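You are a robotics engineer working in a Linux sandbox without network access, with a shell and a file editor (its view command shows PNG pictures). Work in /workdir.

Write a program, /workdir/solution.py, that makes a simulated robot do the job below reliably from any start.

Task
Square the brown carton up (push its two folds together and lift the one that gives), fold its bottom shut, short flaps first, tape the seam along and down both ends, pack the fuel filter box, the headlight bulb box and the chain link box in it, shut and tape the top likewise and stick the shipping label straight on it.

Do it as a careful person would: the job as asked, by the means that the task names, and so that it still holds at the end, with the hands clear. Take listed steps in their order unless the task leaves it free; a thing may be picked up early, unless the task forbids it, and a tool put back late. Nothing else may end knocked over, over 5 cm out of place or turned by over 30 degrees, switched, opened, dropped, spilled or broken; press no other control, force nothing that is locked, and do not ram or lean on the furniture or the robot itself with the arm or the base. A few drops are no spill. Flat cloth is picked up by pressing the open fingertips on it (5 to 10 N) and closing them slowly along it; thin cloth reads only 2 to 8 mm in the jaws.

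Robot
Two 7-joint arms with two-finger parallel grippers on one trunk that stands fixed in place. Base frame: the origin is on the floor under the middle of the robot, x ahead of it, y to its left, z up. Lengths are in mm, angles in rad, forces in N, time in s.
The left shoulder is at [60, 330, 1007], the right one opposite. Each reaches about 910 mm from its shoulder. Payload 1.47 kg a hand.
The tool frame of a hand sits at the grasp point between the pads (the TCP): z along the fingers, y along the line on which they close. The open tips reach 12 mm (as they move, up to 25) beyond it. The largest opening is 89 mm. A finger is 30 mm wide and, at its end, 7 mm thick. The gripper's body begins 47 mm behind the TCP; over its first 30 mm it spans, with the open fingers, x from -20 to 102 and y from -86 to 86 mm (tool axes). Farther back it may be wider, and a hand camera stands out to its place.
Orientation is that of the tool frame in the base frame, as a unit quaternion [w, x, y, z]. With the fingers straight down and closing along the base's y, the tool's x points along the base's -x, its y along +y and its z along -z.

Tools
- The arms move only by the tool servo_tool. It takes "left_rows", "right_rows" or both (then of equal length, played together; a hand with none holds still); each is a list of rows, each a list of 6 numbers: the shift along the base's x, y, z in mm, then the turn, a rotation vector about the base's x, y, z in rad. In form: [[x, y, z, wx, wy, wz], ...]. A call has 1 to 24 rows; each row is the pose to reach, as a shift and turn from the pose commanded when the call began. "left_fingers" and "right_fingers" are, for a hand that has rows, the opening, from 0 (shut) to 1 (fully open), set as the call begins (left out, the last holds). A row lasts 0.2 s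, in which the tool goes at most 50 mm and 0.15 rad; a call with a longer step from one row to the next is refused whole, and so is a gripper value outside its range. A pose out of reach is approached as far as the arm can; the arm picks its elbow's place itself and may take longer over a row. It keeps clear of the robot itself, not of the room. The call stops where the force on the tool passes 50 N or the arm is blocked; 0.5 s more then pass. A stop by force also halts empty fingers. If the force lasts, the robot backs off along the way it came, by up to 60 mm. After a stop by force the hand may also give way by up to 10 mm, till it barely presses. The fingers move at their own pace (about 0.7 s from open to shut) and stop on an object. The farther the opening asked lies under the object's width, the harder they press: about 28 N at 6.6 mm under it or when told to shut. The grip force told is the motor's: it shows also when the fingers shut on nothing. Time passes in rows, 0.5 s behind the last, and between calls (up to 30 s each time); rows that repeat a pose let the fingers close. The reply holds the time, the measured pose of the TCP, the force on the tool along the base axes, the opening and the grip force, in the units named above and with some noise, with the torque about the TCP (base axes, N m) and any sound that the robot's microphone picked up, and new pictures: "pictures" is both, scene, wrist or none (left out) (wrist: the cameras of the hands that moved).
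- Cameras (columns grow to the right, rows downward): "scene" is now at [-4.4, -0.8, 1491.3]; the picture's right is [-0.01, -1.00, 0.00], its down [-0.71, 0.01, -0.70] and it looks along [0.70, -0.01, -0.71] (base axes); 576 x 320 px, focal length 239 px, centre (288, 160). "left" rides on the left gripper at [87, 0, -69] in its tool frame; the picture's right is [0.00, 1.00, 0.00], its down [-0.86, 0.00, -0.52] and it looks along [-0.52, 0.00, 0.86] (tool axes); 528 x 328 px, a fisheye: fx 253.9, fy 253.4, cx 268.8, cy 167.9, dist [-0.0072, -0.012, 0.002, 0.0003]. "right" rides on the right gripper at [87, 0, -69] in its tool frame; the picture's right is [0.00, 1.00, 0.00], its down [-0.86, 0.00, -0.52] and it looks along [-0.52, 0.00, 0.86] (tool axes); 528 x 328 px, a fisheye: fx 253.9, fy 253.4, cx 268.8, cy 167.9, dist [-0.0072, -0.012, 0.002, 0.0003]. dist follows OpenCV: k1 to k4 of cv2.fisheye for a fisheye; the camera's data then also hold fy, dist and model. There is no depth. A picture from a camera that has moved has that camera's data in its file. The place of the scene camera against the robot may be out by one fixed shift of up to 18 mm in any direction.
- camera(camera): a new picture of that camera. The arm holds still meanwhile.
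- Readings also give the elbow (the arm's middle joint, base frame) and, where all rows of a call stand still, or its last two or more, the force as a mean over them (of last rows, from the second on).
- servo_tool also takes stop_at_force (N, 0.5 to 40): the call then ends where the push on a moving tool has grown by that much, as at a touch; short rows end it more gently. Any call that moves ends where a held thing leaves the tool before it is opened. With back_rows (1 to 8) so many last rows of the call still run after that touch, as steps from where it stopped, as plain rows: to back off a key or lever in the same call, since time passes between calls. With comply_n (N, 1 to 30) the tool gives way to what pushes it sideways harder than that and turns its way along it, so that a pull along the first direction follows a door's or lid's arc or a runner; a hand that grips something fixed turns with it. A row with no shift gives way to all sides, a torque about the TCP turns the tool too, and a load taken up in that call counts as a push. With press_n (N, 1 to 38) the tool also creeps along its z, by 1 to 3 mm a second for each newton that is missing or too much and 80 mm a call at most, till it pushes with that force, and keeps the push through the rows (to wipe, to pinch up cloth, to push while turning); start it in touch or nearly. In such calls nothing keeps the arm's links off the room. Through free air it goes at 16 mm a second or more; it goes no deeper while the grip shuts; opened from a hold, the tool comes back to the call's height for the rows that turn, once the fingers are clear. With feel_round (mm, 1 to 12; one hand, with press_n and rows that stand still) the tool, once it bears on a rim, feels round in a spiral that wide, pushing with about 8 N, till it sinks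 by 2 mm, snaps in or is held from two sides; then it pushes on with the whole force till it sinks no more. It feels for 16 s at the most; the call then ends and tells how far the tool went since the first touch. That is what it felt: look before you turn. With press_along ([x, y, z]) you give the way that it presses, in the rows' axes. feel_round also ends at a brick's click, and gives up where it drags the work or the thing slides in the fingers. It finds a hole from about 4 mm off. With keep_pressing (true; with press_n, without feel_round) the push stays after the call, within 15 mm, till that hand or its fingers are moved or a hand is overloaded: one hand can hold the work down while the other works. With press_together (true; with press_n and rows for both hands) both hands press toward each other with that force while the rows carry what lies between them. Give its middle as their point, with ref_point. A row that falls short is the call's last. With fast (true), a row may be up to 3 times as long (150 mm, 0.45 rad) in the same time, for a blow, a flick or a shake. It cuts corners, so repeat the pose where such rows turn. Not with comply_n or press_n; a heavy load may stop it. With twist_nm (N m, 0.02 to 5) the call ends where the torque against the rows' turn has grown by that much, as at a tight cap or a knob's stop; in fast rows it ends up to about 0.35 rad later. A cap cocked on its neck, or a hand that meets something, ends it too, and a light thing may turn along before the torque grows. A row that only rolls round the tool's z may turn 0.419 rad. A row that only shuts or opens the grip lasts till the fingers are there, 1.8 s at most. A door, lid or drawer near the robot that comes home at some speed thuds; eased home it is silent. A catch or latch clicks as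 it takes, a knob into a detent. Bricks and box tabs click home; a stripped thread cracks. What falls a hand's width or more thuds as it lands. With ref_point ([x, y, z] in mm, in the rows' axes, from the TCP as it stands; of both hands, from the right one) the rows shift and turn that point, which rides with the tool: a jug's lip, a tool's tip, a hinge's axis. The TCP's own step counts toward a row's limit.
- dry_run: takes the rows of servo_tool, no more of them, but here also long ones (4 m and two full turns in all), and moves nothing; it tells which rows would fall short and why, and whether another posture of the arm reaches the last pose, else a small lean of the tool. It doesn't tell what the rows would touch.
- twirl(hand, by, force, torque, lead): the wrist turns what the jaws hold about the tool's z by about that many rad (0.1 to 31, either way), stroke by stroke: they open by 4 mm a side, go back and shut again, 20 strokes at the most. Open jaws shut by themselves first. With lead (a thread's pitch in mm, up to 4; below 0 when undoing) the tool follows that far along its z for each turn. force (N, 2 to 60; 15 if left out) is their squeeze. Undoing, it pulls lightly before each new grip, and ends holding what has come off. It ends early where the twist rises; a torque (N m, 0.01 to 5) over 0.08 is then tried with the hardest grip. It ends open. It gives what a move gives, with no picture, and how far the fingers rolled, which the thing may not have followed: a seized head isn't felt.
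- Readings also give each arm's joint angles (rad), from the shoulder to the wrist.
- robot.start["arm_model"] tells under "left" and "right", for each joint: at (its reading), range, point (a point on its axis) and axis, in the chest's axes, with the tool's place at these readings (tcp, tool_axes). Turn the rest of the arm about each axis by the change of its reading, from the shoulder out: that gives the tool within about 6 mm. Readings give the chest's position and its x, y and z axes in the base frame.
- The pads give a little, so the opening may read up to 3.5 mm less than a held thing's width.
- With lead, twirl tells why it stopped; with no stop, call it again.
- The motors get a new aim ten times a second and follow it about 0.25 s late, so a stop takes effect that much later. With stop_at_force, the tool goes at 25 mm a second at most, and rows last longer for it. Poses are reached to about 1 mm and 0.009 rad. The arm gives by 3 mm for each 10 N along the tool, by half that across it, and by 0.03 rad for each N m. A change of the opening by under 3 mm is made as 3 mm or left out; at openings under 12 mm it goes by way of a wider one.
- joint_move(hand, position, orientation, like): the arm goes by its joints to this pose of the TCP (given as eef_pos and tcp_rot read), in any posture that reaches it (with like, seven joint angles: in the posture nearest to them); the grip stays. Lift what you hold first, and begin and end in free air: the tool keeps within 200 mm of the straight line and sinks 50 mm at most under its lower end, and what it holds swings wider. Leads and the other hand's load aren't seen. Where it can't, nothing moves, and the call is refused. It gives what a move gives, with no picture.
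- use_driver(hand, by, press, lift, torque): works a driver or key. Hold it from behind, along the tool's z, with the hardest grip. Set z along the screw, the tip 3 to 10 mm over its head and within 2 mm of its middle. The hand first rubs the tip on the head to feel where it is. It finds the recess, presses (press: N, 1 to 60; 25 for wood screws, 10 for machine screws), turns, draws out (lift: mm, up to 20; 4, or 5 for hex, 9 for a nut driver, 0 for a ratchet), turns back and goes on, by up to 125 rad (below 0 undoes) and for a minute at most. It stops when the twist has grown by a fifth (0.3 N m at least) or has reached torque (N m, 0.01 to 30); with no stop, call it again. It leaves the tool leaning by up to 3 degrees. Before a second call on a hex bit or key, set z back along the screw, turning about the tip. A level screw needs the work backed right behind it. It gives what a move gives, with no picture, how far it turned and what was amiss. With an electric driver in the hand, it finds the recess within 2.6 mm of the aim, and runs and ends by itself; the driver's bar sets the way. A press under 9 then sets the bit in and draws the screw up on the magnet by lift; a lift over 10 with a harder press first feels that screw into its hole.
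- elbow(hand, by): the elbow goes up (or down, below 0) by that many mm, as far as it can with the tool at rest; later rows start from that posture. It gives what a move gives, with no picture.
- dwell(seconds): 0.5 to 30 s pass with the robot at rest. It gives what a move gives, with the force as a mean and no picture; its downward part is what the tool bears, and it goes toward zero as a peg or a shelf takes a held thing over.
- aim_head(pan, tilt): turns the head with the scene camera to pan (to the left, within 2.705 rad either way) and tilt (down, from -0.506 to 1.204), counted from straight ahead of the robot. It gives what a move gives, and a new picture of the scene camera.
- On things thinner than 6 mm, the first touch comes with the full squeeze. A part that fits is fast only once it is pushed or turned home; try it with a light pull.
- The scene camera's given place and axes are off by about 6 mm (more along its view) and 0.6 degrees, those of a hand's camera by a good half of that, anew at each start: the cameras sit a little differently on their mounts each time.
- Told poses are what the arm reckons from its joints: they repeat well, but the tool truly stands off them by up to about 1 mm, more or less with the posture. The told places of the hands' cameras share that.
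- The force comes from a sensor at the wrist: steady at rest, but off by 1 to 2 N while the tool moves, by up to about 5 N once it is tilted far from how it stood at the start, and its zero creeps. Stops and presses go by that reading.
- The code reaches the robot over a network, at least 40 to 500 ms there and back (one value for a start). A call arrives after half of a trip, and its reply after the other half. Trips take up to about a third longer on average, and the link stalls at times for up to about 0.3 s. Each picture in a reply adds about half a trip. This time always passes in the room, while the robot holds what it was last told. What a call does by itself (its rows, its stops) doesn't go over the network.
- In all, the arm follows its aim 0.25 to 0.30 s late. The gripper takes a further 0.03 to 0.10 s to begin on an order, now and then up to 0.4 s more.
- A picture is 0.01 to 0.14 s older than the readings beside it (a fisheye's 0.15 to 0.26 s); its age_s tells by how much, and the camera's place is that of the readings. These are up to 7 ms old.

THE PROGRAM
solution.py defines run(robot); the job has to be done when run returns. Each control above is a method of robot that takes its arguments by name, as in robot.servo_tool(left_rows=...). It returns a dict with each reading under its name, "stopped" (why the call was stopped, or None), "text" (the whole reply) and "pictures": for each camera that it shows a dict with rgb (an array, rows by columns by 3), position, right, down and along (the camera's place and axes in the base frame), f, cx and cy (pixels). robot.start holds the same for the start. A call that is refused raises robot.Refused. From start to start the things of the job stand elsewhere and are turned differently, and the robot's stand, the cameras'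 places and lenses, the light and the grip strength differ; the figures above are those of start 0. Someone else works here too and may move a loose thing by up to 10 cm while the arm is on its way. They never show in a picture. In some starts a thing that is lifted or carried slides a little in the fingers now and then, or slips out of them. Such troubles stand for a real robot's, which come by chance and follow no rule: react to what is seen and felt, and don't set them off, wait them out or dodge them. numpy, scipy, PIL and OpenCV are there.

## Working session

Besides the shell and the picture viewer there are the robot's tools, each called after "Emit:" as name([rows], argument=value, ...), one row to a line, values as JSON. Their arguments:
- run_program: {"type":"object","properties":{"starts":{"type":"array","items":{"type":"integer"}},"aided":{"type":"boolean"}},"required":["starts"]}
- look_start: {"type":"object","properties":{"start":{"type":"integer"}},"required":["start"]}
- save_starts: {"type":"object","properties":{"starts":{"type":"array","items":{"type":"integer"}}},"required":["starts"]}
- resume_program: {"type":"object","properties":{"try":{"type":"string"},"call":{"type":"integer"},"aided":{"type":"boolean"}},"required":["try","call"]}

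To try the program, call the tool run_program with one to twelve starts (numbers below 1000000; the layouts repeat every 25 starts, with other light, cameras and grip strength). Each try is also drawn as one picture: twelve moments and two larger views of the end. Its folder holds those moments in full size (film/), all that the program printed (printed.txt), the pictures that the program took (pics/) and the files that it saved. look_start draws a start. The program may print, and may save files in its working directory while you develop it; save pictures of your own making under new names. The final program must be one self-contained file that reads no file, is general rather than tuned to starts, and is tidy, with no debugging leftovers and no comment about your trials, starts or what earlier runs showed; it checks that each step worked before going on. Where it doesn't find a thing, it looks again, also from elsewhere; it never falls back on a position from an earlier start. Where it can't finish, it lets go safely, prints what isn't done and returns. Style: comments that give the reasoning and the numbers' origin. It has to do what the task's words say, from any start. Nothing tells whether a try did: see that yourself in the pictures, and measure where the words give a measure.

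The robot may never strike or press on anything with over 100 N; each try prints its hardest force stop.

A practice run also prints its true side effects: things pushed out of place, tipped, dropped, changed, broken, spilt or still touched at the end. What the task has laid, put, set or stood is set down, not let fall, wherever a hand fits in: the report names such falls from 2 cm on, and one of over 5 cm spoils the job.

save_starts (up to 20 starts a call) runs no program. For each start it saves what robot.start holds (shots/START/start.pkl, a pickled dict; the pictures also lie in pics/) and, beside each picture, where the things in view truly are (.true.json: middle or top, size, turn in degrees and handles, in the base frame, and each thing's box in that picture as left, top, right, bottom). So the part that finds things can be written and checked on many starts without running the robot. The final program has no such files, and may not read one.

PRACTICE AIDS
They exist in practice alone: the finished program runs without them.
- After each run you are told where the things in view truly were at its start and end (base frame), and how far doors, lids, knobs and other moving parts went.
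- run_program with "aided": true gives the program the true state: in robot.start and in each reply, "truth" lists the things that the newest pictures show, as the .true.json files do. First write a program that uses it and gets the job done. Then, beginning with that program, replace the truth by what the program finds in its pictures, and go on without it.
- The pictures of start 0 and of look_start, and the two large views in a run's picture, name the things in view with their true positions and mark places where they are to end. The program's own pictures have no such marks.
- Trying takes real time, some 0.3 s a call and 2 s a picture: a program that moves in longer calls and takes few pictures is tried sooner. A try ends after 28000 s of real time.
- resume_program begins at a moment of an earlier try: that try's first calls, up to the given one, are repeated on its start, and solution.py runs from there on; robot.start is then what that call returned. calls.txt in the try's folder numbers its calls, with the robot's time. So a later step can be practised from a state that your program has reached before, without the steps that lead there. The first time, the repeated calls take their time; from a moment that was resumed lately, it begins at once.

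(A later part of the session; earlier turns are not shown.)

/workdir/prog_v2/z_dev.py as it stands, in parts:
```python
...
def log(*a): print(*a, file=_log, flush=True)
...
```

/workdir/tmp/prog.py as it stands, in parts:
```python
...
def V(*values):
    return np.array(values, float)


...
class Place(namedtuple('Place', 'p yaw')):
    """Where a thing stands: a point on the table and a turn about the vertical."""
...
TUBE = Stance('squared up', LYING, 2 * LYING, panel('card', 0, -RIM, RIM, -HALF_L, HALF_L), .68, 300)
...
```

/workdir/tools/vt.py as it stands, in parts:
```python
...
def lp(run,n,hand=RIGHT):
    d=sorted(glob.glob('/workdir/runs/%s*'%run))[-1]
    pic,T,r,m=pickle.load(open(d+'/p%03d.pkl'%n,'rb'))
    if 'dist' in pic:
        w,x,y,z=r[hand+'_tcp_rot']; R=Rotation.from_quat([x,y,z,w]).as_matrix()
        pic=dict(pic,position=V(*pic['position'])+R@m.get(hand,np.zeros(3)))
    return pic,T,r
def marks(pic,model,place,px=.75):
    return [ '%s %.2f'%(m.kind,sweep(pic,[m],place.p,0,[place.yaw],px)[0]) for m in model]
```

Emit:
run_program(starts=[75,78,82,87,76,58,59,61,65,66,85,73], aided=true)

```text
start 75: the program ran to its end; ended at 1043 s after 594 calls; force stops 0; side effects: none; picture: runs/057_start75/film.png
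truly, at the start (base frame, mm): brown carton middle [658.0, -162.0, 802.0], turned -97.0 degrees; fuel filter box middle [599.0, 229.0, 822.0], turned 31.0 degrees; brown carton inside top [616.0, -157.0, 878.0], turned -97.0 degrees; headlight bulb box middle [574.0, 91.0, 820.0], turned 75.0 degrees; chain link box middle [738.0, 246.0, 814.0], turned -139.0 degrees; shipping label middle [673.0, 78.0, 875.0], turned -91.0 degrees; brown carton front bottom flap middle [572.0, -152.0, 802.0], turned to 0.0 degrees (shut 90.0, open 0.0); brown carton left bottom flap middle [580.0, -122.0, 808.0], turned to 0.0 degrees (shut 90.0, open 0.0); brown carton back bottom flap middle [554.0, -300.0, 811.0], turned to 0.0 degrees (shut 90.0, open 0.0); brown carton left wall middle [662.0, -133.0, 808.0], turned to 2.0 degrees (shut 90.0, open 0.0); brown carton back wall middle [639.0, -311.0, 811.0], turned to 178.0 degrees (shut 90.0, open 0.0); brown carton left top flap middle [744.0, -143.0, 808.0], turned to 0.0 degrees (shut 90.0, open 0.0); brown carton front top flap middle [744.0, -173.0, 802.0], turned to 0.0 degrees (shut 90.0, open 0.0); brown carton back top flap middle [725.0, -322.0, 811.0], turned to 0.0 degrees (shut 90.0, open 0.0); label stand middle [691.0, 78.0, 837.0], turned -91.0 degrees
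truly, at the end (base frame, mm): brown carton middle [626.0, -179.0, 850.0], turned -91.0 degrees; shipping label middle [549.0, -181.0, 900.0], turned -180.0 degrees; label stand middle [691.0, 78.0, 837.0], turned -91.0 degrees; brown carton left top flap middle [551.0, -112.0, 894.0], turned to 89.7 degrees (shut 90.0, open 0.0); brown carton left wall middle [550.0, -74.0, 850.0], turned to 88.4 degrees (shut 90.0, open 0.0); red tape gun middle [668.0, -565.0, 829.0], turned 22.0 degrees; brown carton back top flap middle [511.0, -182.0, 898.0], turned to 90.0 degrees (shut 90.0, open 0.0); brown carton front top flap middle [588.0, -179.0, 898.0], turned to 90.0 degrees (shut 90.0, open 0.0); brown carton back wall middle [472.0, -181.0, 850.0], turned to 91.6 degrees (shut 90.0, open 0.0); brown carton right wall middle [548.0, -287.0, 850.0], turned to 88.4 degrees (shut 90.0, open 0.0); brown carton right top flap middle [548.0, -249.0, 894.0], turned to 89.7 degrees (shut 90.0, open 0.0)
truly, parts that move: brown carton front bottom flap turns from 90 (shut) to 0 (open) degrees: 0 at the start, 0 to 90.3 on the way, 90 at the end; brown carton left bottom flap turns from 90 (shut) to 0 (open) degrees: 0 at the start, 0 to 90 on the way, 89.7 at the end; brown carton back bottom flap turns from 90 (shut) to 0 (open) degrees: 0 at the start, 0 to 90.3 on the way, 90 at the end; brown carton left wall turns from 90 (shut) to 0 (open) degrees: 2 at the start, 2 to 135 on the way, 88.4 at the end; brown carton back wall turns from 90 (shut) to 0 (open) degrees: 178 at the start, 45 to 178 on the way, 91.6 at the end; brown carton left top flap turns from 90 (shut) to 0 (open) degrees: 0 at the start, 0 to 90 on the way, 89.7 at the end; brown carton front top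 flap turns from 90 (shut) to 0 (open) degrees: 0 at the start, -1.1 to 90.3 on the way, 90 at the end; brown carton back top flap turns from 90 (shut) to 0 (open) degrees: 0 at the start, -0.5 to 90.3 on the way, 90 at the end

start 78: the program ran to its end; ended at 1099 s after 591 calls; force stops 0; side effects: none; picture: runs/057_start78/film.png
truly, at the start (base frame, mm): fuel filter box middle [561.0, -47.0, 822.0], turned 6.0 degrees; brown carton inside top [641.0, -180.0, 878.0], turned -93.0 degrees; headlight bulb box middle [510.0, 111.0, 820.0], turned 143.0 degrees; chain link box middle [615.0, 76.0, 814.0], turned 151.0 degrees; shipping label middle [719.0, 104.0, 875.0], turned -88.0 degrees; brown carton back bottom flap middle [588.0, -327.0, 811.0], turned to 0.0 degrees (shut 90.0, open 0.0); brown carton front bottom flap middle [596.0, -177.0, 802.0], turned to 0.0 degrees (shut 90.0, open 0.0); brown carton left bottom flap middle [602.0, -147.0, 808.0], turned to 0.0 degrees (shut 90.0, open 0.0)
truly, at the end (base frame, mm): brown carton middle [625.0, -182.0, 850.0], turned -91.0 degrees; shipping label middle [546.0, -181.0, 900.0], turned 180.0 degrees; brown carton left top flap middle [549.0, -112.0, 894.0], turned to 89.7 degrees (shut 90.0, open 0.0); brown carton left wall middle [550.0, -74.0, 850.0], turned to 89.5 degrees (shut 90.0, open 0.0); red tape gun middle [667.0, -541.0, 829.0], turned 14.0 degrees; label stand middle [737.0, 105.0, 837.0], turned -88.0 degrees; brown carton back top flap middle [509.0, -181.0, 898.0], turned to 90.0 degrees (shut 90.0, open 0.0); brown carton front top flap middle [587.0, -181.0, 898.0], turned to 90.0 degrees (shut 90.0, open 0.0); brown carton right wall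 middle [546.0, -288.0, 850.0], turned to 89.5 degrees (shut 90.0, open 0.0); brown carton right top flap middle [547.0, -250.0, 894.0], turned to 89.7 degrees (shut 90.0, open 0.0); brown carton back wall middle [471.0, -181.0, 850.0], turned to 90.5 degrees (shut 90.0, open 0.0)
truly, parts that move: brown carton back bottom flap turns from 90 (shut) to 0 (open) degrees: 0 at the start, 0 to 90.3 on the way, 90 at the end; brown carton front bottom flap turns from 90 (shut) to 0 (open) degrees: 0 at the start, 0 to 90.3 on the way, 90 at the end; brown carton left bottom flap turns from 90 (shut) to 0 (open) degrees: 0 at the start, 0 to 90 on the way, 89.7 at the end; brown carton back wall turns from 90 (shut) to 0 (open) degrees: 178 at the start, 45 to 178 on the way, 90.5 at the end; brown carton back top flap turns from 90 (shut) to 0 (open) degrees: 0 at the start, -0.6 to 90.3 on the way, 90 at the end; brown carton left wall turns from 90 (shut) to 0 (open) degrees: 2 at the start, 2 to 135 on the way, 89.5 at the end; brown carton left top flap turns from 90 (shut) to 0 (open) degrees: 0 at the start, 0 to 90 on the way, 89.7 at the end; brown carton front top flap turns from 90 (shut) to 0 (open) degrees: 0 at the start, -0.6 to 90.3 on the way, 90 at the end

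start 82: the program ran to its end; ended at 243 s after 129 calls; force stops 0; side effects: none; picture: runs/057_start82/film.png
truly, at the start (base frame, mm): fuel filter box middle [661.0, 73.0, 822.0], turned 120.0 degrees; brown carton inside top [608.0, -285.0, 878.0], turned -90.0 degrees; headlight bulb box middle [519.0, -46.0, 820.0], turned -167.0 degrees; chain link box middle [628.0, -64.0, 814.0], turned -168.0 degrees; shipping label middle [722.0, -60.0, 875.0], turned -90.0 degrees; brown carton left bottom flap middle [568.0, -255.0, 808.0], turned to 0.0 degrees (shut 90.0, open 0.0); brown carton front bottom flap middle [564.0, -285.0, 802.0], turned to 0.0 degrees (shut 90.0, open 0.0); brown carton back bottom flap middle [564.0, -435.0, 811.0], turned to 0.0 degrees (shut 90.0, open 0.0); brown carton left wall middle [650.0, -255.0, 808.0], turned to 2.0 degrees (shut 90.0, open 0.0)
truly, at the end (base frame, mm): brown carton middle [609.0, -382.0, 802.0], turned -90.0 degrees; fuel filter box middle [661.0, 73.0, 822.0], turned 120.0 degrees; brown carton inside top [567.0, -382.0, 878.0], turned -90.0 degrees; headlight bulb box middle [519.0, -46.0, 820.0], turned -167.0 degrees; chain link box middle [628.0, -64.0, 814.0], turned -168.0 degrees; shipping label middle [722.0, -60.0, 875.0], turned -90.0 degrees; brown carton back bottom flap middle [523.0, -391.0, 955.0], turned to 0.0 degrees (shut 90.0, open 0.0); brown carton right bottom flap middle [527.0, -493.0, 878.0], turned to -0.0 degrees (shut 90.0, open 0.0); brown carton back wall middle [609.0, -391.0, 955.0], turned to 93.5 degrees (shut 90.0, open 0.0); brown carton right wall middle [609.0, -493.0, 878.0], turned to 86.5 degrees (shut 90.0, open 0.0); brown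 carton back top flap middle [695.0, -391.0, 955.0], turned to 0.0 degrees (shut 90.0, open 0.0); brown carton right top flap middle [692.0, -493.0, 878.0], turned to -0.0 degrees (shut 90.0, open 0.0); brown carton front bottom flap middle [523.0, -382.0, 802.0], turned to 0.0 degrees (shut 90.0, open 0.0); brown carton left bottom flap middle [527.0, -279.0, 879.0], turned to 0.0 degrees (shut 90.0, open 0.0); red tape gun middle [659.0, -676.0, 829.0], turned 10.0 degrees; brown carton left wall middle [609.0, -279.0, 879.0], turned to 86.5 degrees (shut 90.0, open 0.0)
truly, parts that move: brown carton left bottom flap turns from 90 (shut) to 0 (open) degrees: 0 at the start, 0 to 0 on the way, 0 at the end; brown carton front bottom flap turns from 90 (shut) to 0 (open) degrees: 0 at the start, 0 to 0 on the way, 0 at the end; brown carton back bottom flap turns from 90 (shut) to 0 (open) degrees: 0 at the start, 0 to 0 on the way, 0 at the end; brown carton left wall turns from 90 (shut) to 0 (open) degrees: 2 at the start, 2 to 135 on the way, 86.5 at the end; brown carton back wall turns from 90 (shut) to 0 (open) degrees: 178 at the start, 45 to 178 on the way, 93.5 at the end; brown carton back top flap turns from 90 (shut) to 0 (open) degrees: 0 at the start, 0 to 0 on the way, 0 at the end; brown carton left top flap turns from 90 (shut) to 0 (open) degrees: 0 at the start, 0 to 0 on the way, 0 at the end; brown carton front top flap turns from 90 (shut) to 0 (open) degrees: 0 at the start, 0 to 0.1 on the way, 0.1 at the end
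SETBACK square the carton up the carton is not seen squared up
SETBACK square the carton up the flat carton is nowhere to be seen
SETBACK square the carton up the flat carton is nowhere to be seen

start 87: the program ran to its end; ended at 1042 s after 586 calls; force stops 0; side effects: none; picture: runs/057_start87/film.png
truly, at the start (base frame, mm): brown carton middle [569.0, -268.0, 802.0], turned -80.0 degrees; fuel filter box middle [548.0, -57.0, 822.0], turned 26.0 degrees; brown carton inside top [528.0, -275.0, 878.0], turned -80.0 degrees; headlight bulb box middle [676.0, 88.0, 820.0], turned 35.0 degrees; chain link box middle [480.0, 210.0, 814.0], turned 16.0 degrees; shipping label middle [669.0, -40.0, 875.0], turned -98.0 degrees; brown carton left bottom flap middle [483.0, -252.0, 808.0], turned to 0.0 degrees (shut 90.0, open 0.0); brown carton front bottom flap middle [484.0, -283.0, 802.0], turned to 0.0 degrees (shut 90.0, open 0.0); brown carton left wall middle [564.0, -238.0, 808.0], turned to 2.0 degrees (shut 90.0, open 0.0); brown carton back bottom flap middle [510.0, -430.0, 811.0], turned to 0.0 degrees (shut 90.0, open 0.0); brown carton back wall middle [595.0, -415.0, 811.0], turned to 178.0 degrees (shut 90.0, open 0.0); brown carton left top flap middle [645.0, -224.0, 808.0], turned to 0.0 degrees (shut 90.0, open 0.0); brown carton front top flap middle [654.0, -253.0, 802.0], turned to 0.0 degrees (shut 90.0, open 0.0); brown carton back top flap middle [680.0, -400.0, 811.0], turned to 0.0 degrees (shut 90.0, open 0.0)
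truly, at the end (base frame, mm): brown carton middle [586.0, -210.0, 850.0], turned -91.0 degrees; shipping label middle [510.0, -213.0, 900.0], turned 180.0 degrees; red tape gun middle [600.0, -615.0, 829.0], turned 20.0 degrees; brown carton left wall middle [510.0, -104.0, 850.0], turned to 88.9 degrees (shut 90.0, open 0.0); brown carton left top flap middle [510.0, -142.0, 894.0], turned to 89.7 degrees (shut 90.0, open 0.0); label stand middle [687.0, -43.0, 837.0], turned -98.0 degrees; brown carton front top flap middle [547.0, -210.0, 898.0], turned to 90.0 degrees (shut 90.0, open 0.0); brown carton back top flap middle [470.0, -212.0, 898.0], turned to 90.0 degrees (shut 90.0, open 0.0); brown carton back wall middle [432.0, -211.0, 850.0], turned to 91.1 degrees (shut 90.0, open 0.0); brown carton right wall middle [508.0, -318.0, 850.0], turned to 88.9 degrees (shut 90.0, open 0.0); brown carton right top flap middle [507.0, -280.0, 894.0], turned to 89.7 degrees (shut 90.0, open 0.0)
truly, parts that move: brown carton left bottom flap turns from 90 (shut) to 0 (open) degrees: 0 at the start, 0 to 90 on the way, 89.7 at the end; brown carton front bottom flap turns from 90 (shut) to 0 (open) degrees: 0 at the start, 0 to 90.3 on the way, 90 at the end; brown carton left wall turns from 90 (shut) to 0 (open) degrees: 2 at the start, 2 to 135 on the way, 88.9 at the end; brown carton back bottom flap turns from 90 (shut) to 0 (open) degrees: 0 at the start, 0 to 90.3 on the way, 90 at the end; brown carton back wall turns from 90 (shut) to 0 (open) degrees: 178 at the start, 45 to 178 on the way, 91.1 at the end; brown carton left top flap turns from 90 (shut) to 0 (open) degrees: 0 at the start, 0 to 90 on the way, 89.7 at the end; brown carton front top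 flap turns from 90 (shut) to 0 (open) degrees: 0 at the start, -1.2 to 90.3 on the way, 90 at the end; brown carton back top flap turns from 90 (shut) to 0 (open) degrees: 0 at the start, -0.7 to 90.3 on the way, 90 at the end

start 76: the program ran to its end; ended at 1180 s after 618 calls; force stops 0; side effects: none; picture: runs/057_start76/film.png
truly, at the start (base frame, mm): fuel filter box middle [482.0, 37.0, 822.0], turned -139.0 degrees; brown carton inside top [558.0, -157.0, 878.0], turned -115.0 degrees; headlight bulb box middle [470.0, 201.0, 820.0], turned -16.0 degrees; chain link box middle [681.0, 206.0, 814.0], turned -151.0 degrees; shipping label middle [655.0, 67.0, 875.0], turned -78.0 degrees; label stand middle [673.0, 71.0, 837.0], turned -78.0 degrees; brown carton back bottom flap middle [454.0, -274.0, 811.0], turned to 0.0 degrees (shut 90.0, open 0.0); brown carton front bottom flap middle [517.0, -138.0, 802.0], turned to 0.0 degrees (shut 90.0, open 0.0); brown carton right bottom flap middle [445.0, -303.0, 804.0], turned to -0.0 degrees (shut 90.0, open 0.0); brown carton left bottom flap middle [534.0, -112.0, 808.0], turned to 0.0 degrees (shut 90.0, open 0.0); brown carton back wall middle [533.0, -310.0, 811.0], turned to 178.0 degrees (shut 90.0, open 0.0); brown carton left wall middle [608.0, -147.0, 808.0], turned to 2.0 degrees (shut 90.0, open 0.0); brown carton back top flap middle [611.0, -347.0, 811.0], turned to 0.0 degrees (shut 90.0, open 0.0)
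truly, at the end (base frame, mm): brown carton middle [576.0, -190.0, 850.0], turned -91.0 degrees; shipping label middle [501.0, -190.0, 900.0], turned 179.0 degrees; label stand middle [673.0, 71.0, 837.0], turned -78.0 degrees; brown carton left top flap middle [501.0, -121.0, 894.0], turned to 89.7 degrees (shut 90.0, open 0.0); brown carton left wall middle [501.0, -83.0, 850.0], turned to 88.8 degrees (shut 90.0, open 0.0); red tape gun middle [646.0, -563.0, 829.0], turned 10.0 degrees; brown carton front top flap middle [538.0, -189.0, 898.0], turned to 90.0 degrees (shut 90.0, open 0.0); brown carton back top flap middle [461.0, -191.0, 898.0], turned to 90.0 degrees (shut 90.0, open 0.0); brown carton right wall middle [498.0, -297.0, 850.0], turned to 88.8 degrees (shut 90.0, open 0.0); brown carton right top flap middle [498.0, -259.0, 894.0], turned to 89.7 degrees (shut 90.0, open 0.0); brown carton back wall middle [423.0, -190.0, 850.0], turned to 91.2 degrees (shut 90.0, open 0.0)
truly, parts that move: brown carton back bottom flap turns from 90 (shut) to 0 (open) degrees: 0 at the start, 0 to 90.3 on the way, 90 at the end; brown carton front bottom flap turns from 90 (shut) to 0 (open) degrees: 0 at the start, 0 to 90.3 on the way, 90 at the end; brown carton right bottom flap turns from 90 (shut) to 0 (open) degrees: -0 at the start, -0 to 90 on the way, 89.7 at the end; brown carton left bottom flap turns from 90 (shut) to 0 (open) degrees: 0 at the start, 0 to 90 on the way, 89.7 at the end; brown carton back wall turns from 90 (shut) to 0 (open) degrees: 178 at the start, 45 to 178 on the way, 91.2 at the end; brown carton left wall turns from 90 (shut) to 0 (open) degrees: 2 at the start, 2 to 135 on the way, 88.8 at the end; brown carton back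 top flap turns from 90 (shut) to 0 (open) degrees: 0 at the start, -0.5 to 90.3 on the way, 90 at the end; brown carton front top flap turns from 90 (shut) to 0 (open) degrees: 0 at the start, -0.6 to 90.3 on the way, 90 at the end
SETBACK pack the fuel filter box the left hand has lost its load
SETBACK tape the top the right hand has lost its load

start 58: the program ran to its end; ended at 1040 s after 575 calls; force stops 0; side effects: none; picture: runs/057_start58/film.png
truly, at the start (base frame, mm): brown carton middle [521.0, -246.0, 802.0], turned -80.0 degrees; fuel filter box middle [423.0, -24.0, 822.0], turned 92.0 degrees; brown carton inside top [480.0, -254.0, 878.0], turned -80.0 degrees; headlight bulb box middle [546.0, 152.0, 820.0], turned 146.0 degrees; chain link box middle [512.0, 27.0, 814.0], turned 145.0 degrees; shipping label middle [617.0, -7.0, 875.0], turned -83.0 degrees; brown carton left bottom flap middle [435.0, -231.0, 808.0], turned to 0.0 degrees (shut 90.0, open 0.0); brown carton front bottom flap middle [436.0, -262.0, 802.0], turned to 0.0 degrees (shut 90.0, open 0.0); brown carton left wall middle [516.0, -217.0, 808.0], turned to 2.0 degrees (shut 90.0, open 0.0); brown carton back bottom flap middle [463.0, -409.0, 811.0], turned to 0.0 degrees (shut 90.0, open 0.0); brown carton left top flap middle [597.0, -202.0, 808.0], turned to 0.0 degrees (shut 90.0, open 0.0); brown carton back wall middle [548.0, -394.0, 811.0], turned to 178.0 degrees (shut 90.0, open 0.0); brown carton front top flap middle [606.0, -231.0, 802.0], turned to 0.0 degrees (shut 90.0, open 0.0); brown carton back top flap middle [633.0, -378.0, 811.0], turned to 0.0 degrees (shut 90.0, open 0.0); label stand middle [635.0, -4.0, 837.0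], turned -83.0 degrees
truly, at the end (base frame, mm): brown carton middle [589.0, -229.0, 850.0], turned -90.0 degrees; shipping label middle [513.0, -228.0, 900.0], turned -179.0 degrees; label stand middle [635.0, -4.0, 837.0], turned -83.0 degrees; red tape gun middle [572.0, -595.0, 829.0], turned 14.0 degrees; brown carton left wall middle [513.0, -122.0, 850.0], turned to 89.3 degrees (shut 90.0, open 0.0); brown carton left top flap middle [513.0, -160.0, 894.0], turned to 89.7 degrees (shut 90.0, open 0.0); brown carton right wall middle [512.0, -336.0, 850.0], turned to 89.3 degrees (shut 90.0, open 0.0); brown carton right top flap middle [512.0, -298.0, 894.0], turned to 89.7 degrees (shut 90.0, open 0.0); brown carton front top flap middle [551.0, -228.0, 898.0], turned to 90.0 degrees (shut 90.0, open 0.0); brown carton back top flap middle [474.0, -230.0, 898.0], turned to 90.0 degrees (shut 90.0, open 0.0); brown carton back wall middle [436.0, -230.0, 850.0], turned to 90.7 degrees (shut 90.0, open 0.0)
truly, parts that move: brown carton left bottom flap turns from 90 (shut) to 0 (open) degrees: 0 at the start, 0 to 90 on the way, 89.7 at the end; brown carton front bottom flap turns from 90 (shut) to 0 (open) degrees: 0 at the start, 0 to 90.3 on the way, 90 at the end; brown carton left wall turns from 90 (shut) to 0 (open) degrees: 2 at the start, 2 to 135 on the way, 89.3 at the end; brown carton back bottom flap turns from 90 (shut) to 0 (open) degrees: 0 at the start, 0 to 90.3 on the way, 90 at the end; brown carton left top flap turns from 90 (shut) to 0 (open) degrees: 0 at the start, 0 to 90 on the way, 89.7 at the end; brown carton back wall turns from 90 (shut) to 0 (open) degrees: 178 at the start, 45 to 178 on the way, 90.7 at the end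; brown carton front top flap turns from 90 (shut) to 0 (open) degrees: 0 at the start, -1.3 to 90.3 on the way, 90 at the end; brown carton back top flap turns from 90 (shut) to 0 (open) degrees: 0 at the start, -0.5 to 90.3 on the way, 90 at the end

start 59: the program ran to its end; ended at 1189 s after 702 calls; force stops 0; side effects: none; picture: runs/057_start59/film.png
truly, at the start (base frame, mm): fuel filter box middle [416.0, -186.0, 822.0], turned 96.0 degrees; brown carton inside top [537.0, -275.0, 879.0], turned -101.0 degrees; headlight bulb box middle [439.0, 32.0, 820.0], turned -156.0 degrees; chain link box middle [444.0, 187.0, 814.0], turned -115.0 degrees; shipping label middle [590.0, 61.0, 875.0], turned -112.0 degrees; brown carton back bottom flap middle [466.0, -414.0, 811.0], turned to 0.0 degrees (shut 90.0, open 0.0); brown carton back wall middle [551.0, -430.0, 811.0], turned to 178.0 degrees (shut 90.0, open 0.0); brown carton front bottom flap middle [493.0, -267.0, 802.0], turned to -0.0 degrees (shut 90.0, open 0.0); brown carton left bottom flap middle [503.0, -238.0, 808.0], turned to 0.0 degrees (shut 90.0, open 0.0); brown carton left wall middle [584.0, -253.0, 808.0], turned to 2.0 degrees (shut 90.0, open 0.0); brown carton back top flap middle [635.0, -446.0, 811.0], turned to 0.0 degrees (shut 90.0, open 0.0); brown carton front top flap middle [663.0, -299.0, 802.0], turned to -0.0 degrees (shut 90.0, open 0.0); brown carton left top flap middle [665.0, -268.0, 808.0], turned to 0.0 degrees (shut 90.0, open 0.0); red tape gun middle [560.0, -645.0, 829.0], turned 1.0 degrees; label stand middle [607.0, 55.0, 837.0], turned -112.0 degrees
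truly, at the end (base frame, mm): brown carton middle [566.0, -181.0, 850.0], turned -91.0 degrees; shipping label middle [491.0, -178.0, 900.0], turned 179.0 degrees; label stand middle [607.0, 55.0, 837.0], turned -112.0 degrees; brown carton left top flap middle [491.0, -111.0, 894.0], turned to 89.7 degrees (shut 90.0, open 0.0); brown carton left wall middle [492.0, -73.0, 850.0], turned to 89.9 degrees (shut 90.0, open 0.0); red tape gun middle [562.0, -645.0, 829.0], turned 0.0 degrees; brown carton front top flap middle [528.0, -181.0, 898.0], turned to 89.9 degrees (shut 90.0, open 0.0); brown carton back top flap middle [451.0, -179.0, 898.0], turned to 89.9 degrees (shut 90.0, open 0.0); brown carton back wall middle [413.0, -178.0, 850.0], turned to 90.1 degrees (shut 90.0, open 0.0); brown carton right top flap middle [488.0, -249.0, 894.0], turned to 89.7 degrees (shut 90.0, open 0.0); brown carton right wall middle [487.0, -287.0, 850.0], turned to 89.9 degrees (shut 90.0, open 0.0)
truly, parts that move: brown carton back bottom flap turns from 90 (shut) to 0 (open) degrees: 0 at the start, 0 to 90.3 on the way, 90 at the end; brown carton back wall turns from 90 (shut) to 0 (open) degrees: 178 at the start, 45 to 178 on the way, 90.1 at the end; brown carton front bottom flap turns from 90 (shut) to 0 (open) degrees: -0 at the start, -0 to 90.3 on the way, 90 at the end; brown carton left bottom flap turns from 90 (shut) to 0 (open) degrees: 0 at the start, 0 to 90 on the way, 89.7 at the end; brown carton left wall turns from 90 (shut) to 0 (open) degrees: 2 at the start, 2 to 135 on the way, 89.9 at the end; brown carton back top flap turns from 90 (shut) to 0 (open) degrees: 0 at the start, -1.2 to 90.3 on the way, 89.9 at the end; brown carton front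 top flap turns from 90 (shut) to 0 (open) degrees: -0 at the start, -1.2 to 90.3 on the way, 89.9 at the end; brown carton left top flap turns from 90 (shut) to 0 (open) degrees: 0 at the start, 0 to 90 on the way, 89.7 at the end
SETBACK pack the chain link box the left hand has lost its load
SETBACK pack the chain link box the left hand has lost its load
SETBACK tape the top no tape is heard coming off the roll

start 61: the program ran to its end; ended at 1100 s after 574 calls; force stops 0; side effects: none; picture: runs/057_start61/film.png
truly, at the start (base frame, mm): brown carton middle [650.0, -235.0, 802.0], turned -90.0 degrees; fuel filter box middle [581.0, 46.0, 822.0], turned 95.0 degrees; brown carton inside top [608.0, -235.0, 878.0], turned -90.0 degrees; headlight bulb box middle [574.0, 199.0, 820.0], turned -102.0 degrees; chain link box middle [697.0, 135.0, 814.0], turned -109.0 degrees; shipping label middle [722.0, -10.0, 875.0], turned -90.0 degrees; brown carton left bottom flap middle [568.0, -205.0, 808.0], turned to 0.0 degrees (shut 90.0, open 0.0); brown carton front bottom flap middle [564.0, -235.0, 802.0], turned to 0.0 degrees (shut 90.0, open 0.0); brown carton back bottom flap middle [564.0, -385.0, 811.0], turned to 0.0 degrees (shut 90.0, open 0.0); brown carton left wall middle [650.0, -205.0, 808.0], turned to 2.0 degrees (shut 90.0, open 0.0); brown carton back wall middle [650.0, -385.0, 811.0], turned to 178.0 degrees (shut 90.0, open 0.0); label stand middle [740.0, -10.0, 837.0], turned -90.0 degrees; brown carton left top flap middle [732.0, -205.0, 808.0], turned to 0.0 degrees (shut 90.0, open 0.0); brown carton front top flap middle [736.0, -235.0, 802.0], turned to 0.0 degrees (shut 90.0, open 0.0)
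truly, at the end (base frame, mm): brown carton middle [625.0, -203.0, 850.0], turned -91.0 degrees; shipping label middle [548.0, -199.0, 900.0], turned 179.0 degrees; red tape gun middle [659.0, -629.0, 829.0], turned 9.0 degrees; brown carton left wall middle [550.0, -94.0, 850.0], turned to 90.7 degrees (shut 90.0, open 0.0); brown carton left top flap middle [549.0, -132.0, 894.0], turned to 89.7 degrees (shut 90.0, open 0.0); label stand middle [740.0, -10.0, 837.0], turned -90.0 degrees; brown carton back top flap middle [510.0, -199.0, 898.0], turned to 90.0 degrees (shut 90.0, open 0.0); brown carton front top flap middle [587.0, -202.0, 898.0], turned to 90.0 degrees (shut 90.0, open 0.0); brown carton back wall middle [471.0, -198.0, 850.0], turned to 89.3 degrees (shut 90.0, open 0.0); brown carton right wall middle [546.0, -307.0, 850.0], turned to 90.7 degrees (shut 90.0, open 0.0); brown carton right top flap middle [548.0, -269.0, 894.0], turned to 89.7 degrees (shut 90.0, open 0.0)
truly, parts that move: brown carton left bottom flap turns from 90 (shut) to 0 (open) degrees: 0 at the start, 0 to 90 on the way, 89.7 at the end; brown carton front bottom flap turns from 90 (shut) to 0 (open) degrees: 0 at the start, 0 to 90.3 on the way, 90 at the end; brown carton back bottom flap turns from 90 (shut) to 0 (open) degrees: 0 at the start, 0 to 90.3 on the way, 90 at the end; brown carton left wall turns from 90 (shut) to 0 (open) degrees: 2 at the start, 2 to 135 on the way, 90.7 at the end; brown carton back wall turns from 90 (shut) to 0 (open) degrees: 178 at the start, 45 to 178 on the way, 89.3 at the end; brown carton left top flap turns from 90 (shut) to 0 (open) degrees: 0 at the start, 0 to 90 on the way, 89.7 at the end; brown carton front top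 flap turns from 90 (shut) to 0 (open) degrees: 0 at the start, -0.6 to 90.3 on the way, 90 at the end; brown carton back top flap turns from 90 (shut) to 0 (open) degrees: 0 at the start, -0.5 to 90.3 on the way, 90 at the end
SETBACK pack the fuel filter box the jaws missed the fuel filter box

start 65: the program ran to its end; ended at 1082 s after 607 calls; force stops 0; side effects: none; picture: runs/057_start65/film.png
truly, at the start (base frame, mm): brown carton middle [571.0, -183.0, 802.0], turned -59.0 degrees; fuel filter box middle [476.0, 26.0, 822.0], turned -7.0 degrees; brown carton inside top [535.0, -204.0, 878.0], turned -59.0 degrees; headlight bulb box middle [544.0, 111.0, 820.0], turned 178.0 degrees; chain link box middle [477.0, 277.0, 814.0], turned -149.0 degrees; shipping label middle [647.0, 45.0, 875.0], turned -90.0 degrees; brown carton left bottom flap middle [485.0, -199.0, 808.0], turned to 0.0 degrees (shut 90.0, open 0.0); brown carton front bottom flap middle [497.0, -227.0, 802.0], turned to 0.0 degrees (shut 90.0, open 0.0); brown carton left wall middle [555.0, -157.0, 808.0], turned to 2.0 degrees (shut 90.0, open 0.0); label stand middle [665.0, 45.0, 837.0], turned -90.0 degrees; brown carton back bottom flap middle [574.0, -355.0, 811.0], turned to 0.0 degrees (shut 90.0, open 0.0); brown carton left top flap middle [626.0, -114.0, 808.0], turned to 0.0 degrees (shut 90.0, open 0.0); brown carton front top flap middle [645.0, -138.0, 802.0], turned to 0.0 degrees (shut 90.0, open 0.0)
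truly, at the end (base frame, mm): brown carton middle [584.0, -180.0, 850.0], turned -91.0 degrees; shipping label middle [508.0, -179.0, 900.0], turned 180.0 degrees; label stand middle [665.0, 45.0, 837.0], turned -90.0 degrees; brown carton left top flap middle [509.0, -111.0, 894.0], turned to 89.7 degrees (shut 90.0, open 0.0); brown carton left wall middle [509.0, -73.0, 850.0], turned to 89.0 degrees (shut 90.0, open 0.0); red tape gun middle [611.0, -578.0, 829.0], turned -6.0 degrees; brown carton front top flap middle [546.0, -180.0, 898.0], turned to 90.0 degrees (shut 90.0, open 0.0); brown carton back top flap middle [469.0, -181.0, 898.0], turned to 90.0 degrees (shut 90.0, open 0.0); brown carton right wall middle [505.0, -287.0, 850.0], turned to 89.0 degrees (shut 90.0, open 0.0); brown carton right top flap middle [506.0, -249.0, 894.0], turned to 89.7 degrees (shut 90.0, open 0.0); brown carton back wall middle [430.0, -180.0, 850.0], turned to 91.0 degrees (shut 90.0, open 0.0)
truly, parts that move: brown carton left bottom flap turns from 90 (shut) to 0 (open) degrees: 0 at the start, 0 to 90 on the way, 89.7 at the end; brown carton front bottom flap turns from 90 (shut) to 0 (open) degrees: 0 at the start, 0 to 90.3 on the way, 90 at the end; brown carton left wall turns from 90 (shut) to 0 (open) degrees: 2 at the start, 2 to 135 on the way, 89 at the end; brown carton back bottom flap turns from 90 (shut) to 0 (open) degrees: 0 at the start, 0 to 90.3 on the way, 90 at the end; brown carton left top flap turns from 90 (shut) to 0 (open) degrees: 0 at the start, 0 to 90 on the way, 89.7 at the end; brown carton front top flap turns from 90 (shut) to 0 (open) degrees: 0 at the start, -0.6 to 90.3 on the way, 90 at the end; brown carton back wall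 turns from 90 (shut) to 0 (open) degrees: 178 at the start, 45 to 178 on the way, 91 at the end; brown carton back top flap turns from 90 (shut) to 0 (open) degrees: 0 at the start, -0.6 to 90.3 on the way, 90 at the end
SETBACK pack the chain link box the left hand has lost its load
SETBACK pack the chain link box the left hand has lost its load

start 66: the program ran to its end; ended at 1004 s after 570 calls; force stops 0; side effects: none; picture: runs/057_start66/film.png
truly, at the start (base frame, mm): brown carton middle [617.0, -261.0, 802.0], turned -106.0 degrees; fuel filter box middle [512.0, -53.0, 822.0], turned -55.0 degrees; brown carton inside top [576.0, -249.0, 879.0], turned -106.0 degrees; headlight bulb box middle [500.0, 40.0, 820.0], turned 3.0 degrees; chain link box middle [557.0, 124.0, 814.0], turned -115.0 degrees; shipping label middle [672.0, -10.0, 875.0], turned -90.0 degrees; brown carton back bottom flap middle [492.0, -381.0, 811.0], turned to 0.0 degrees (shut 90.0, open 0.0); brown carton front bottom flap middle [534.0, -237.0, 802.0], turned to -0.0 degrees (shut 90.0, open 0.0); brown carton left bottom flap middle [546.0, -209.0, 808.0], turned to 0.0 degrees (shut 90.0, open 0.0); brown carton back wall middle [575.0, -405.0, 811.0], turned to 178.0 degrees (shut 90.0, open 0.0); brown carton left wall middle [625.0, -232.0, 808.0], turned to 2.0 degrees (shut 90.0, open 0.0)
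truly, at the end (base frame, mm): brown carton middle [583.0, -211.0, 850.0], turned -90.0 degrees; shipping label middle [504.0, -210.0, 900.0], turned -179.0 degrees; red tape gun middle [611.0, -627.0, 829.0], turned 11.0 degrees; brown carton left wall middle [507.0, -104.0, 850.0], turned to 89.5 degrees (shut 90.0, open 0.0); brown carton left top flap middle [507.0, -142.0, 894.0], turned to 89.7 degrees (shut 90.0, open 0.0); label stand middle [690.0, -10.0, 837.0], turned -90.0 degrees; brown carton left bottom flap middle [507.0, -142.0, 805.0], turned to 89.7 degrees (shut 90.0, open 0.0); brown carton front top flap middle [545.0, -210.0, 898.0], turned to 90.0 degrees (shut 90.0, open 0.0); brown carton back top flap middle [468.0, -211.0, 898.0], turned to 90.0 degrees (shut 90.0, open 0.0); brown carton back wall middle [430.0, -211.0, 850.0], turned to 90.5 degrees (shut 90.0, open 0.0); brown carton right wall middle [506.0, -318.0, 850.0], turned to 89.5 degrees (shut 90.0, open 0.0); brown carton right top flap middle [506.0, -279.0, 894.0], turned to 89.7 degrees (shut 90.0, open 0.0)
truly, parts that move: brown carton back bottom flap turns from 90 (shut) to 0 (open) degrees: 0 at the start, 0 to 90.3 on the way, 90 at the end; brown carton front bottom flap turns from 90 (shut) to 0 (open) degrees: -0 at the start, -0 to 90.3 on the way, 90 at the end; brown carton left bottom flap turns from 90 (shut) to 0 (open) degrees: 0 at the start, 0 to 90 on the way, 89.7 at the end; brown carton back wall turns from 90 (shut) to 0 (open) degrees: 178 at the start, 45 to 178 on the way, 90.5 at the end; brown carton left wall turns from 90 (shut) to 0 (open) degrees: 2 at the start, 2 to 135 on the way, 89.5 at the end; brown carton back top flap turns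 from 90 (shut) to 0 (open) degrees: 0 at the start, -0.6 to 90.3 on the way, 90 at the end; brown carton front top flap turns from 90 (shut) to 0 (open) degrees: -0 at the start, -0.5 to 90.3 on the way, 90 at the end; brown carton left top flap turns from 90 (shut) to 0 (open) degrees: 0 at the start, 0 to 90 on the way, 89.7 at the end

start 85: the program ran to its end; ended at 1126 s after 574 calls; force stops 0; side effects: none; picture: runs/057_start85/film.png
truly, at the start (base frame, mm): brown carton middle [540.0, -297.0, 802.0], turned -102.0 degrees; fuel filter box middle [639.0, 143.0, 822.0], turned 117.0 degrees; brown carton inside top [499.0, -289.0, 878.0], turned -102.0 degrees; headlight bulb box middle [484.0, -97.0, 820.0], turned 54.0 degrees; chain link box middle [575.0, -62.0, 814.0], turned 76.0 degrees; shipping label middle [668.0, -39.0, 875.0], turned -87.0 degrees; brown carton left bottom flap middle [466.0, -251.0, 808.0], turned to 0.0 degrees (shut 90.0, open 0.0); brown carton front bottom flap middle [456.0, -280.0, 802.0], turned to 0.0 degrees (shut 90.0, open 0.0); brown carton back bottom flap middle [425.0, -426.0, 811.0], turned to 0.0 degrees (shut 90.0, open 0.0); brown carton left wall middle [547.0, -268.0, 808.0], turned to 2.0 degrees (shut 90.0, open 0.0); brown carton back wall middle [510.0, -444.0, 811.0], turned to 178.0 degrees (shut 90.0, open 0.0); brown carton left top flap middle [627.0, -285.0, 808.0], turned to 0.0 degrees (shut 90.0, open 0.0); brown carton front top flap middle [625.0, -315.0, 802.0], turned to 0.0 degrees (shut 90.0, open 0.0); label stand middle [686.0, -38.0, 837.0], turned -87.0 degrees; brown carton back top flap middle [594.0, -462.0, 811.0], turned to 0.0 degrees (shut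 90.0, open 0.0)
truly, at the end (base frame, mm): brown carton middle [584.0, -251.0, 850.0], turned -91.0 degrees; shipping label middle [508.0, -249.0, 900.0], turned 179.0 degrees; red tape gun middle [629.0, -674.0, 829.0], turned -2.0 degrees; label stand middle [686.0, -38.0, 837.0], turned -87.0 degrees; brown carton left wall middle [510.0, -143.0, 850.0], turned to 89.5 degrees (shut 90.0, open 0.0); brown carton left top flap middle [509.0, -182.0, 894.0], turned to 89.7 degrees (shut 90.0, open 0.0); brown carton right wall middle [505.0, -357.0, 850.0], turned to 89.5 degrees (shut 90.0, open 0.0); brown carton front top flap middle [546.0, -251.0, 898.0], turned to 90.0 degrees (shut 90.0, open 0.0); brown carton right top flap middle [505.0, -319.0, 894.0], turned to 89.7 degrees (shut 90.0, open 0.0); brown carton back top flap middle [469.0, -250.0, 898.0], turned to 90.0 degrees (shut 90.0, open 0.0); brown carton back wall middle [430.0, -249.0, 850.0], turned to 90.5 degrees (shut 90.0, open 0.0)
truly, parts that move: brown carton left bottom flap turns from 90 (shut) to 0 (open) degrees: 0 at the start, 0 to 90 on the way, 89.7 at the end; brown carton front bottom flap turns from 90 (shut) to 0 (open) degrees: 0 at the start, 0 to 90.3 on the way, 90 at the end; brown carton back bottom flap turns from 90 (shut) to 0 (open) degrees: 0 at the start, 0 to 90.3 on the way, 90 at the end; brown carton left wall turns from 90 (shut) to 0 (open) degrees: 2 at the start, 2 to 135 on the way, 89.5 at the end; brown carton back wall turns from 90 (shut) to 0 (open) degrees: 178 at the start, 45 to 178 on the way, 90.5 at the end; brown carton left top flap turns from 90 (shut) to 0 (open) degrees: 0 at the start, 0 to 90 on the way, 89.7 at the end; brown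 carton front top flap turns from 90 (shut) to 0 (open) degrees: 0 at the start, -0.5 to 90.3 on the way, 90 at the end; brown carton back top flap turns from 90 (shut) to 0 (open) degrees: 0 at the start, -0.6 to 90.3 on the way, 90 at the end

start 73: the program ran to its end; ended at 1153 s after 651 calls; force stops 0; side effects: none; picture: runs/057_start73/film.png
truly, at the start (base frame, mm): brown carton middle [561.0, -171.0, 802.0], turned -88.0 degrees; fuel filter box middle [504.0, 35.0, 822.0], turned -80.0 degrees; brown carton inside top [519.0, -172.0, 878.0], turned -88.0 degrees; headlight bulb box middle [528.0, 128.0, 820.0], turned 176.0 degrees; chain link box middle [550.0, 283.0, 814.0], turned 93.0 degrees; shipping label middle [671.0, 113.0, 875.0], turned -95.0 degrees; brown carton front bottom flap middle [475.0, -174.0, 802.0], turned to 0.0 degrees (shut 90.0, open 0.0); brown carton left bottom flap middle [478.0, -144.0, 808.0], turned to 0.0 degrees (shut 90.0, open 0.0); brown carton back bottom flap middle [480.0, -324.0, 811.0], turned to 0.0 degrees (shut 90.0, open 0.0); brown carton left wall middle [560.0, -141.0, 808.0], turned to 2.0 degrees (shut 90.0, open 0.0); brown carton back wall middle [566.0, -321.0, 811.0], turned to 178.0 degrees (shut 90.0, open 0.0); label stand middle [689.0, 111.0, 837.0], turned -95.0 degrees; brown carton left top flap middle [643.0, -138.0, 808.0], turned to 0.0 degrees (shut 90.0, open 0.0); brown carton front top flap middle [648.0, -168.0, 802.0], turned to 0.0 degrees (shut 90.0, open 0.0); brown carton back top flap middle [652.0, -318.0, 811.0], turned to 0.0 degrees (shut 90.0, open 0.0); red tape gun middle [612.0, -525.0, 829.0], turned 18.0 degrees
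truly, at the end (base frame, mm): brown carton middle [584.0, -183.0, 850.0], turned -91.0 degrees; shipping label middle [508.0, -176.0, 900.0], turned 179.0 degrees; label stand middle [689.0, 111.0, 837.0], turned -95.0 degrees; brown carton left top flap middle [508.0, -111.0, 894.0], turned to 89.7 degrees (shut 90.0, open 0.0); brown carton left wall middle [510.0, -73.0, 850.0], turned to 90.6 degrees (shut 90.0, open 0.0); red tape gun middle [620.0, -523.0, 829.0], turned 18.0 degrees; brown carton front top flap middle [546.0, -182.0, 898.0], turned to 90.0 degrees (shut 90.0, open 0.0); brown carton back top flap middle [468.0, -178.0, 898.0], turned to 90.0 degrees (shut 90.0, open 0.0); brown carton left bottom flap middle [508.0, -111.0, 805.0], turned to 89.7 degrees (shut 90.0, open 0.0); brown carton right wall middle [504.0, -287.0, 850.0], turned to 90.6 degrees (shut 90.0, open 0.0); brown carton right top flap middle [506.0, -248.0, 894.0], turned to 89.7 degrees (shut 90.0, open 0.0); brown carton back wall middle [430.0, -177.0, 850.0], turned to 89.4 degrees (shut 90.0, open 0.0)
truly, parts that move: brown carton front bottom flap turns from 90 (shut) to 0 (open) degrees: 0 at the start, 0 to 90.3 on the way, 90 at the end; brown carton left bottom flap turns from 90 (shut) to 0 (open) degrees: 0 at the start, 0 to 90.4 on the way, 89.7 at the end; brown carton back bottom flap turns from 90 (shut) to 0 (open) degrees: 0 at the start, 0 to 90.3 on the way, 90 at the end; brown carton left wall turns from 90 (shut) to 0 (open) degrees: 2 at the start, 2 to 135 on the way, 90.6 at the end; brown carton back wall turns from 90 (shut) to 0 (open) degrees: 178 at the start, 45 to 178 on the way, 89.4 at the end; brown carton left top flap turns from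 90 (shut) to 0 (open) degrees: 0 at the start, 0 to 90 on the way, 89.7 at the end; brown carton front top flap turns from 90 (shut) to 0 (open) degrees: 0 at the start, -1.3 to 90.3 on the way, 90 at the end; brown carton back top flap turns from 90 (shut) to 0 (open) degrees: 0 at the start, -1.4 to 90.3 on the way, 90 at the end
SETBACK square the carton up the left hand has lost its load
SETBACK pack the fuel filter box the left hand has lost its load
SETBACK pack the fuel filter box stopped in row 6 (left hand): the held thing left the tool; the commanded pose is now the measured o
```

```bash
cd /workdir/tools; grep -B16 -m1 SETBACK ../runs/057_start82/log.txt | cut -c1-200; cat pp.py vt.py
```

```text
. 82 square:1060 wait  r[F -2,-2,7] lw135 C 609,-377,802 y-90 t0  
 83 square:1061   R[608,-473,979|F -0.6,0.4,6.8|g25] lw93 C 609,-382,802 y-90 t0  
 84 square:1062   R[608,-481,1016|F -0.1,0.2,0.3|g25] lw86 C 609,-382,802 y-90 t0  
. 85 measure:829 trav  L[450,260,1130|F 0.6,-0.3,-0.7|g0]   
. 86 unwind:491   L[450,260,1130|F 0.4,-0.2,-0.6|g0]   
. 87 unwind:497 wait    
. 88 measure:832 trav  R[548,-376,1164|F 0.0,0.0,0.0|g89]   
. 89 measure:832 wait    
. 90 measure:832 pict  R[548,-375,1164|F 0.0,0.3,0.1|g89]   
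 # match squared up z157 0.67 607.8,-389.0 0.0 moved 0.0,-13.5
 # match squared up z157 0.67 607.8,-389.0 0.0 moved 0.0,-13.5
. 91 measure:832 trav  R[548,-435,1234|F -0.1,0.1,-0.2|g89]   
. 92 measure:832 wait    
. 93 measure:832 pict  R[548,-435,1234|F -0.1,0.1,-0.1|g89]   
 # match squared up z157 0.68 607.8,-392.0 0.0 moved 0.0,-16.5
 # match squared up z157 0.68 607.8,-392.0 0.0 moved 0.0,-16.5
!! SETBACK square the carton up the carton is not seen squared up
"""pp.py cols scale RUN:n ..."""
from vt import *
from PIL import Image
cols,sc=int(sys.argv[1]),float(sys.argv[2]); ims=[]
for a in sys.argv[3:]:
    run,ns=a.split(':')
    for n in ns.split(','):
        d=sorted(glob.glob('/workdir/runs/%s*'%run))[-1]; k=min(int(f[-7:-4]) for f in glob.glob(d+'/p[0-9][0-9][0-9].pkl') if int(f[-7:-4])>=int(n))
        ims.append(cv2.resize(lp(run,k)[0]['rgb'],(int(528*sc),int(328*sc)),interpolation=cv2.INTER_AREA))
while len(ims)%cols: ims.append(ims[0]*0)
Image.fromarray(np.vstack([np.hstack(ims[i:i+cols]) for i in range(0,len(ims),cols)])).save('/workdir/tmp/m.png')
import sys,pickle,glob; sys.path[:0]=['/workdir/tools','/workdir/tmp']
from vis import ortho,save
from prog import *
np.set_printoptions(precision=1,suppress=True,linewidth=200)
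def lp(run,n,hand=RIGHT):
    d=sorted(glob.glob('/workdir/runs/%s*'%run))[-1]
    pic,T,r,m=pickle.load(open(d+'/p%03d.pkl'%n,'rb'))
    if 'dist' in pic:
        w,x,y,z=r[hand+'_tcp_rot']; R=Rotation.from_quat([x,y,z,w]).as_matrix()
        pic=dict(pic,position=V(*pic['position'])+R@m.get(hand,np.zeros(3)))
    return pic,T,r
def marks(pic,model,place,px=.75):
    return [ '%s %.2f'%(m.kind,sweep(pic,[m],place.p,0,[place.yaw],px)[0]) for m in model]
```

```bash
cd /workdir/tools && python3 pp.py 2 1 057_start82:90,93 && python3 - <<'EOF'
from vt import *
for n in (90,93):
    pic,T,r=lp('057_start82',n); print(marks(pic,TUBE.model,Place(V(608,-390,957),0)))
import re,collections
S=collections.defaultdict(list)
for d in sorted(glob.glob('/workdir/runs/05[67]*')):
    for l in open(d+'/log.txt'):
        m=re.search(r'# match (.*) (0\.\d\d) ',l)
        if m and ' z' in m[1]: S[m[1]].append(float(m[2]))
for k,v in S.items(): print(k,len(v),sorted(v)[:8],np.median(v),max(v))
EOF
```

```text
['edge 0.81', 'edge 0.62', 'edge 0.76', 'edge 0.70', 'card 0.55']
['edge 0.83', 'edge 0.63', 'edge 0.74', 'edge 0.65', 'card 0.56']
squared up z157 50 [0.67, 0.67, 0.68, 0.68, 0.72, 0.74, 0.77, 0.77] 0.79 0.81
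standing open z248 69 [0.44, 0.45, 0.45, 0.46, 0.47, 0.47, 0.47, 0.48] 0.79 0.84
with its top shut z176 23 [0.7, 0.73, 0.73, 0.74, 0.74, 0.74, 0.75, 0.75] 0.76 0.8
with its top taped z176 46 [0.64, 0.65, 0.65, 0.65, 0.66, 0.66, 0.66, 0.66] 0.68 0.71
on its side z157 69 [0.49, 0.49, 0.49, 0.5, 0.5, 0.51, 0.51, 0.51] 0.78 0.81
standing open z176 218 [0.4, 0.42, 0.43, 0.43, 0.44, 0.44, 0.44, 0.45] 0.79 0.83
with its top shut z103 20 [0.69, 0.7, 0.71, 0.72, 0.73, 0.73, 0.74, 0.74] 0.76 0.79
with its top taped z103 42 [0.65, 0.65, 0.65, 0.66, 0.66, 0.66, 0.66, 0.66] 0.68 0.71
? z0 19 [0.8, 0.83, 0.84, 0.85, 0.85, 0.85, 0.85, 0.85] 0.86 0.87
```

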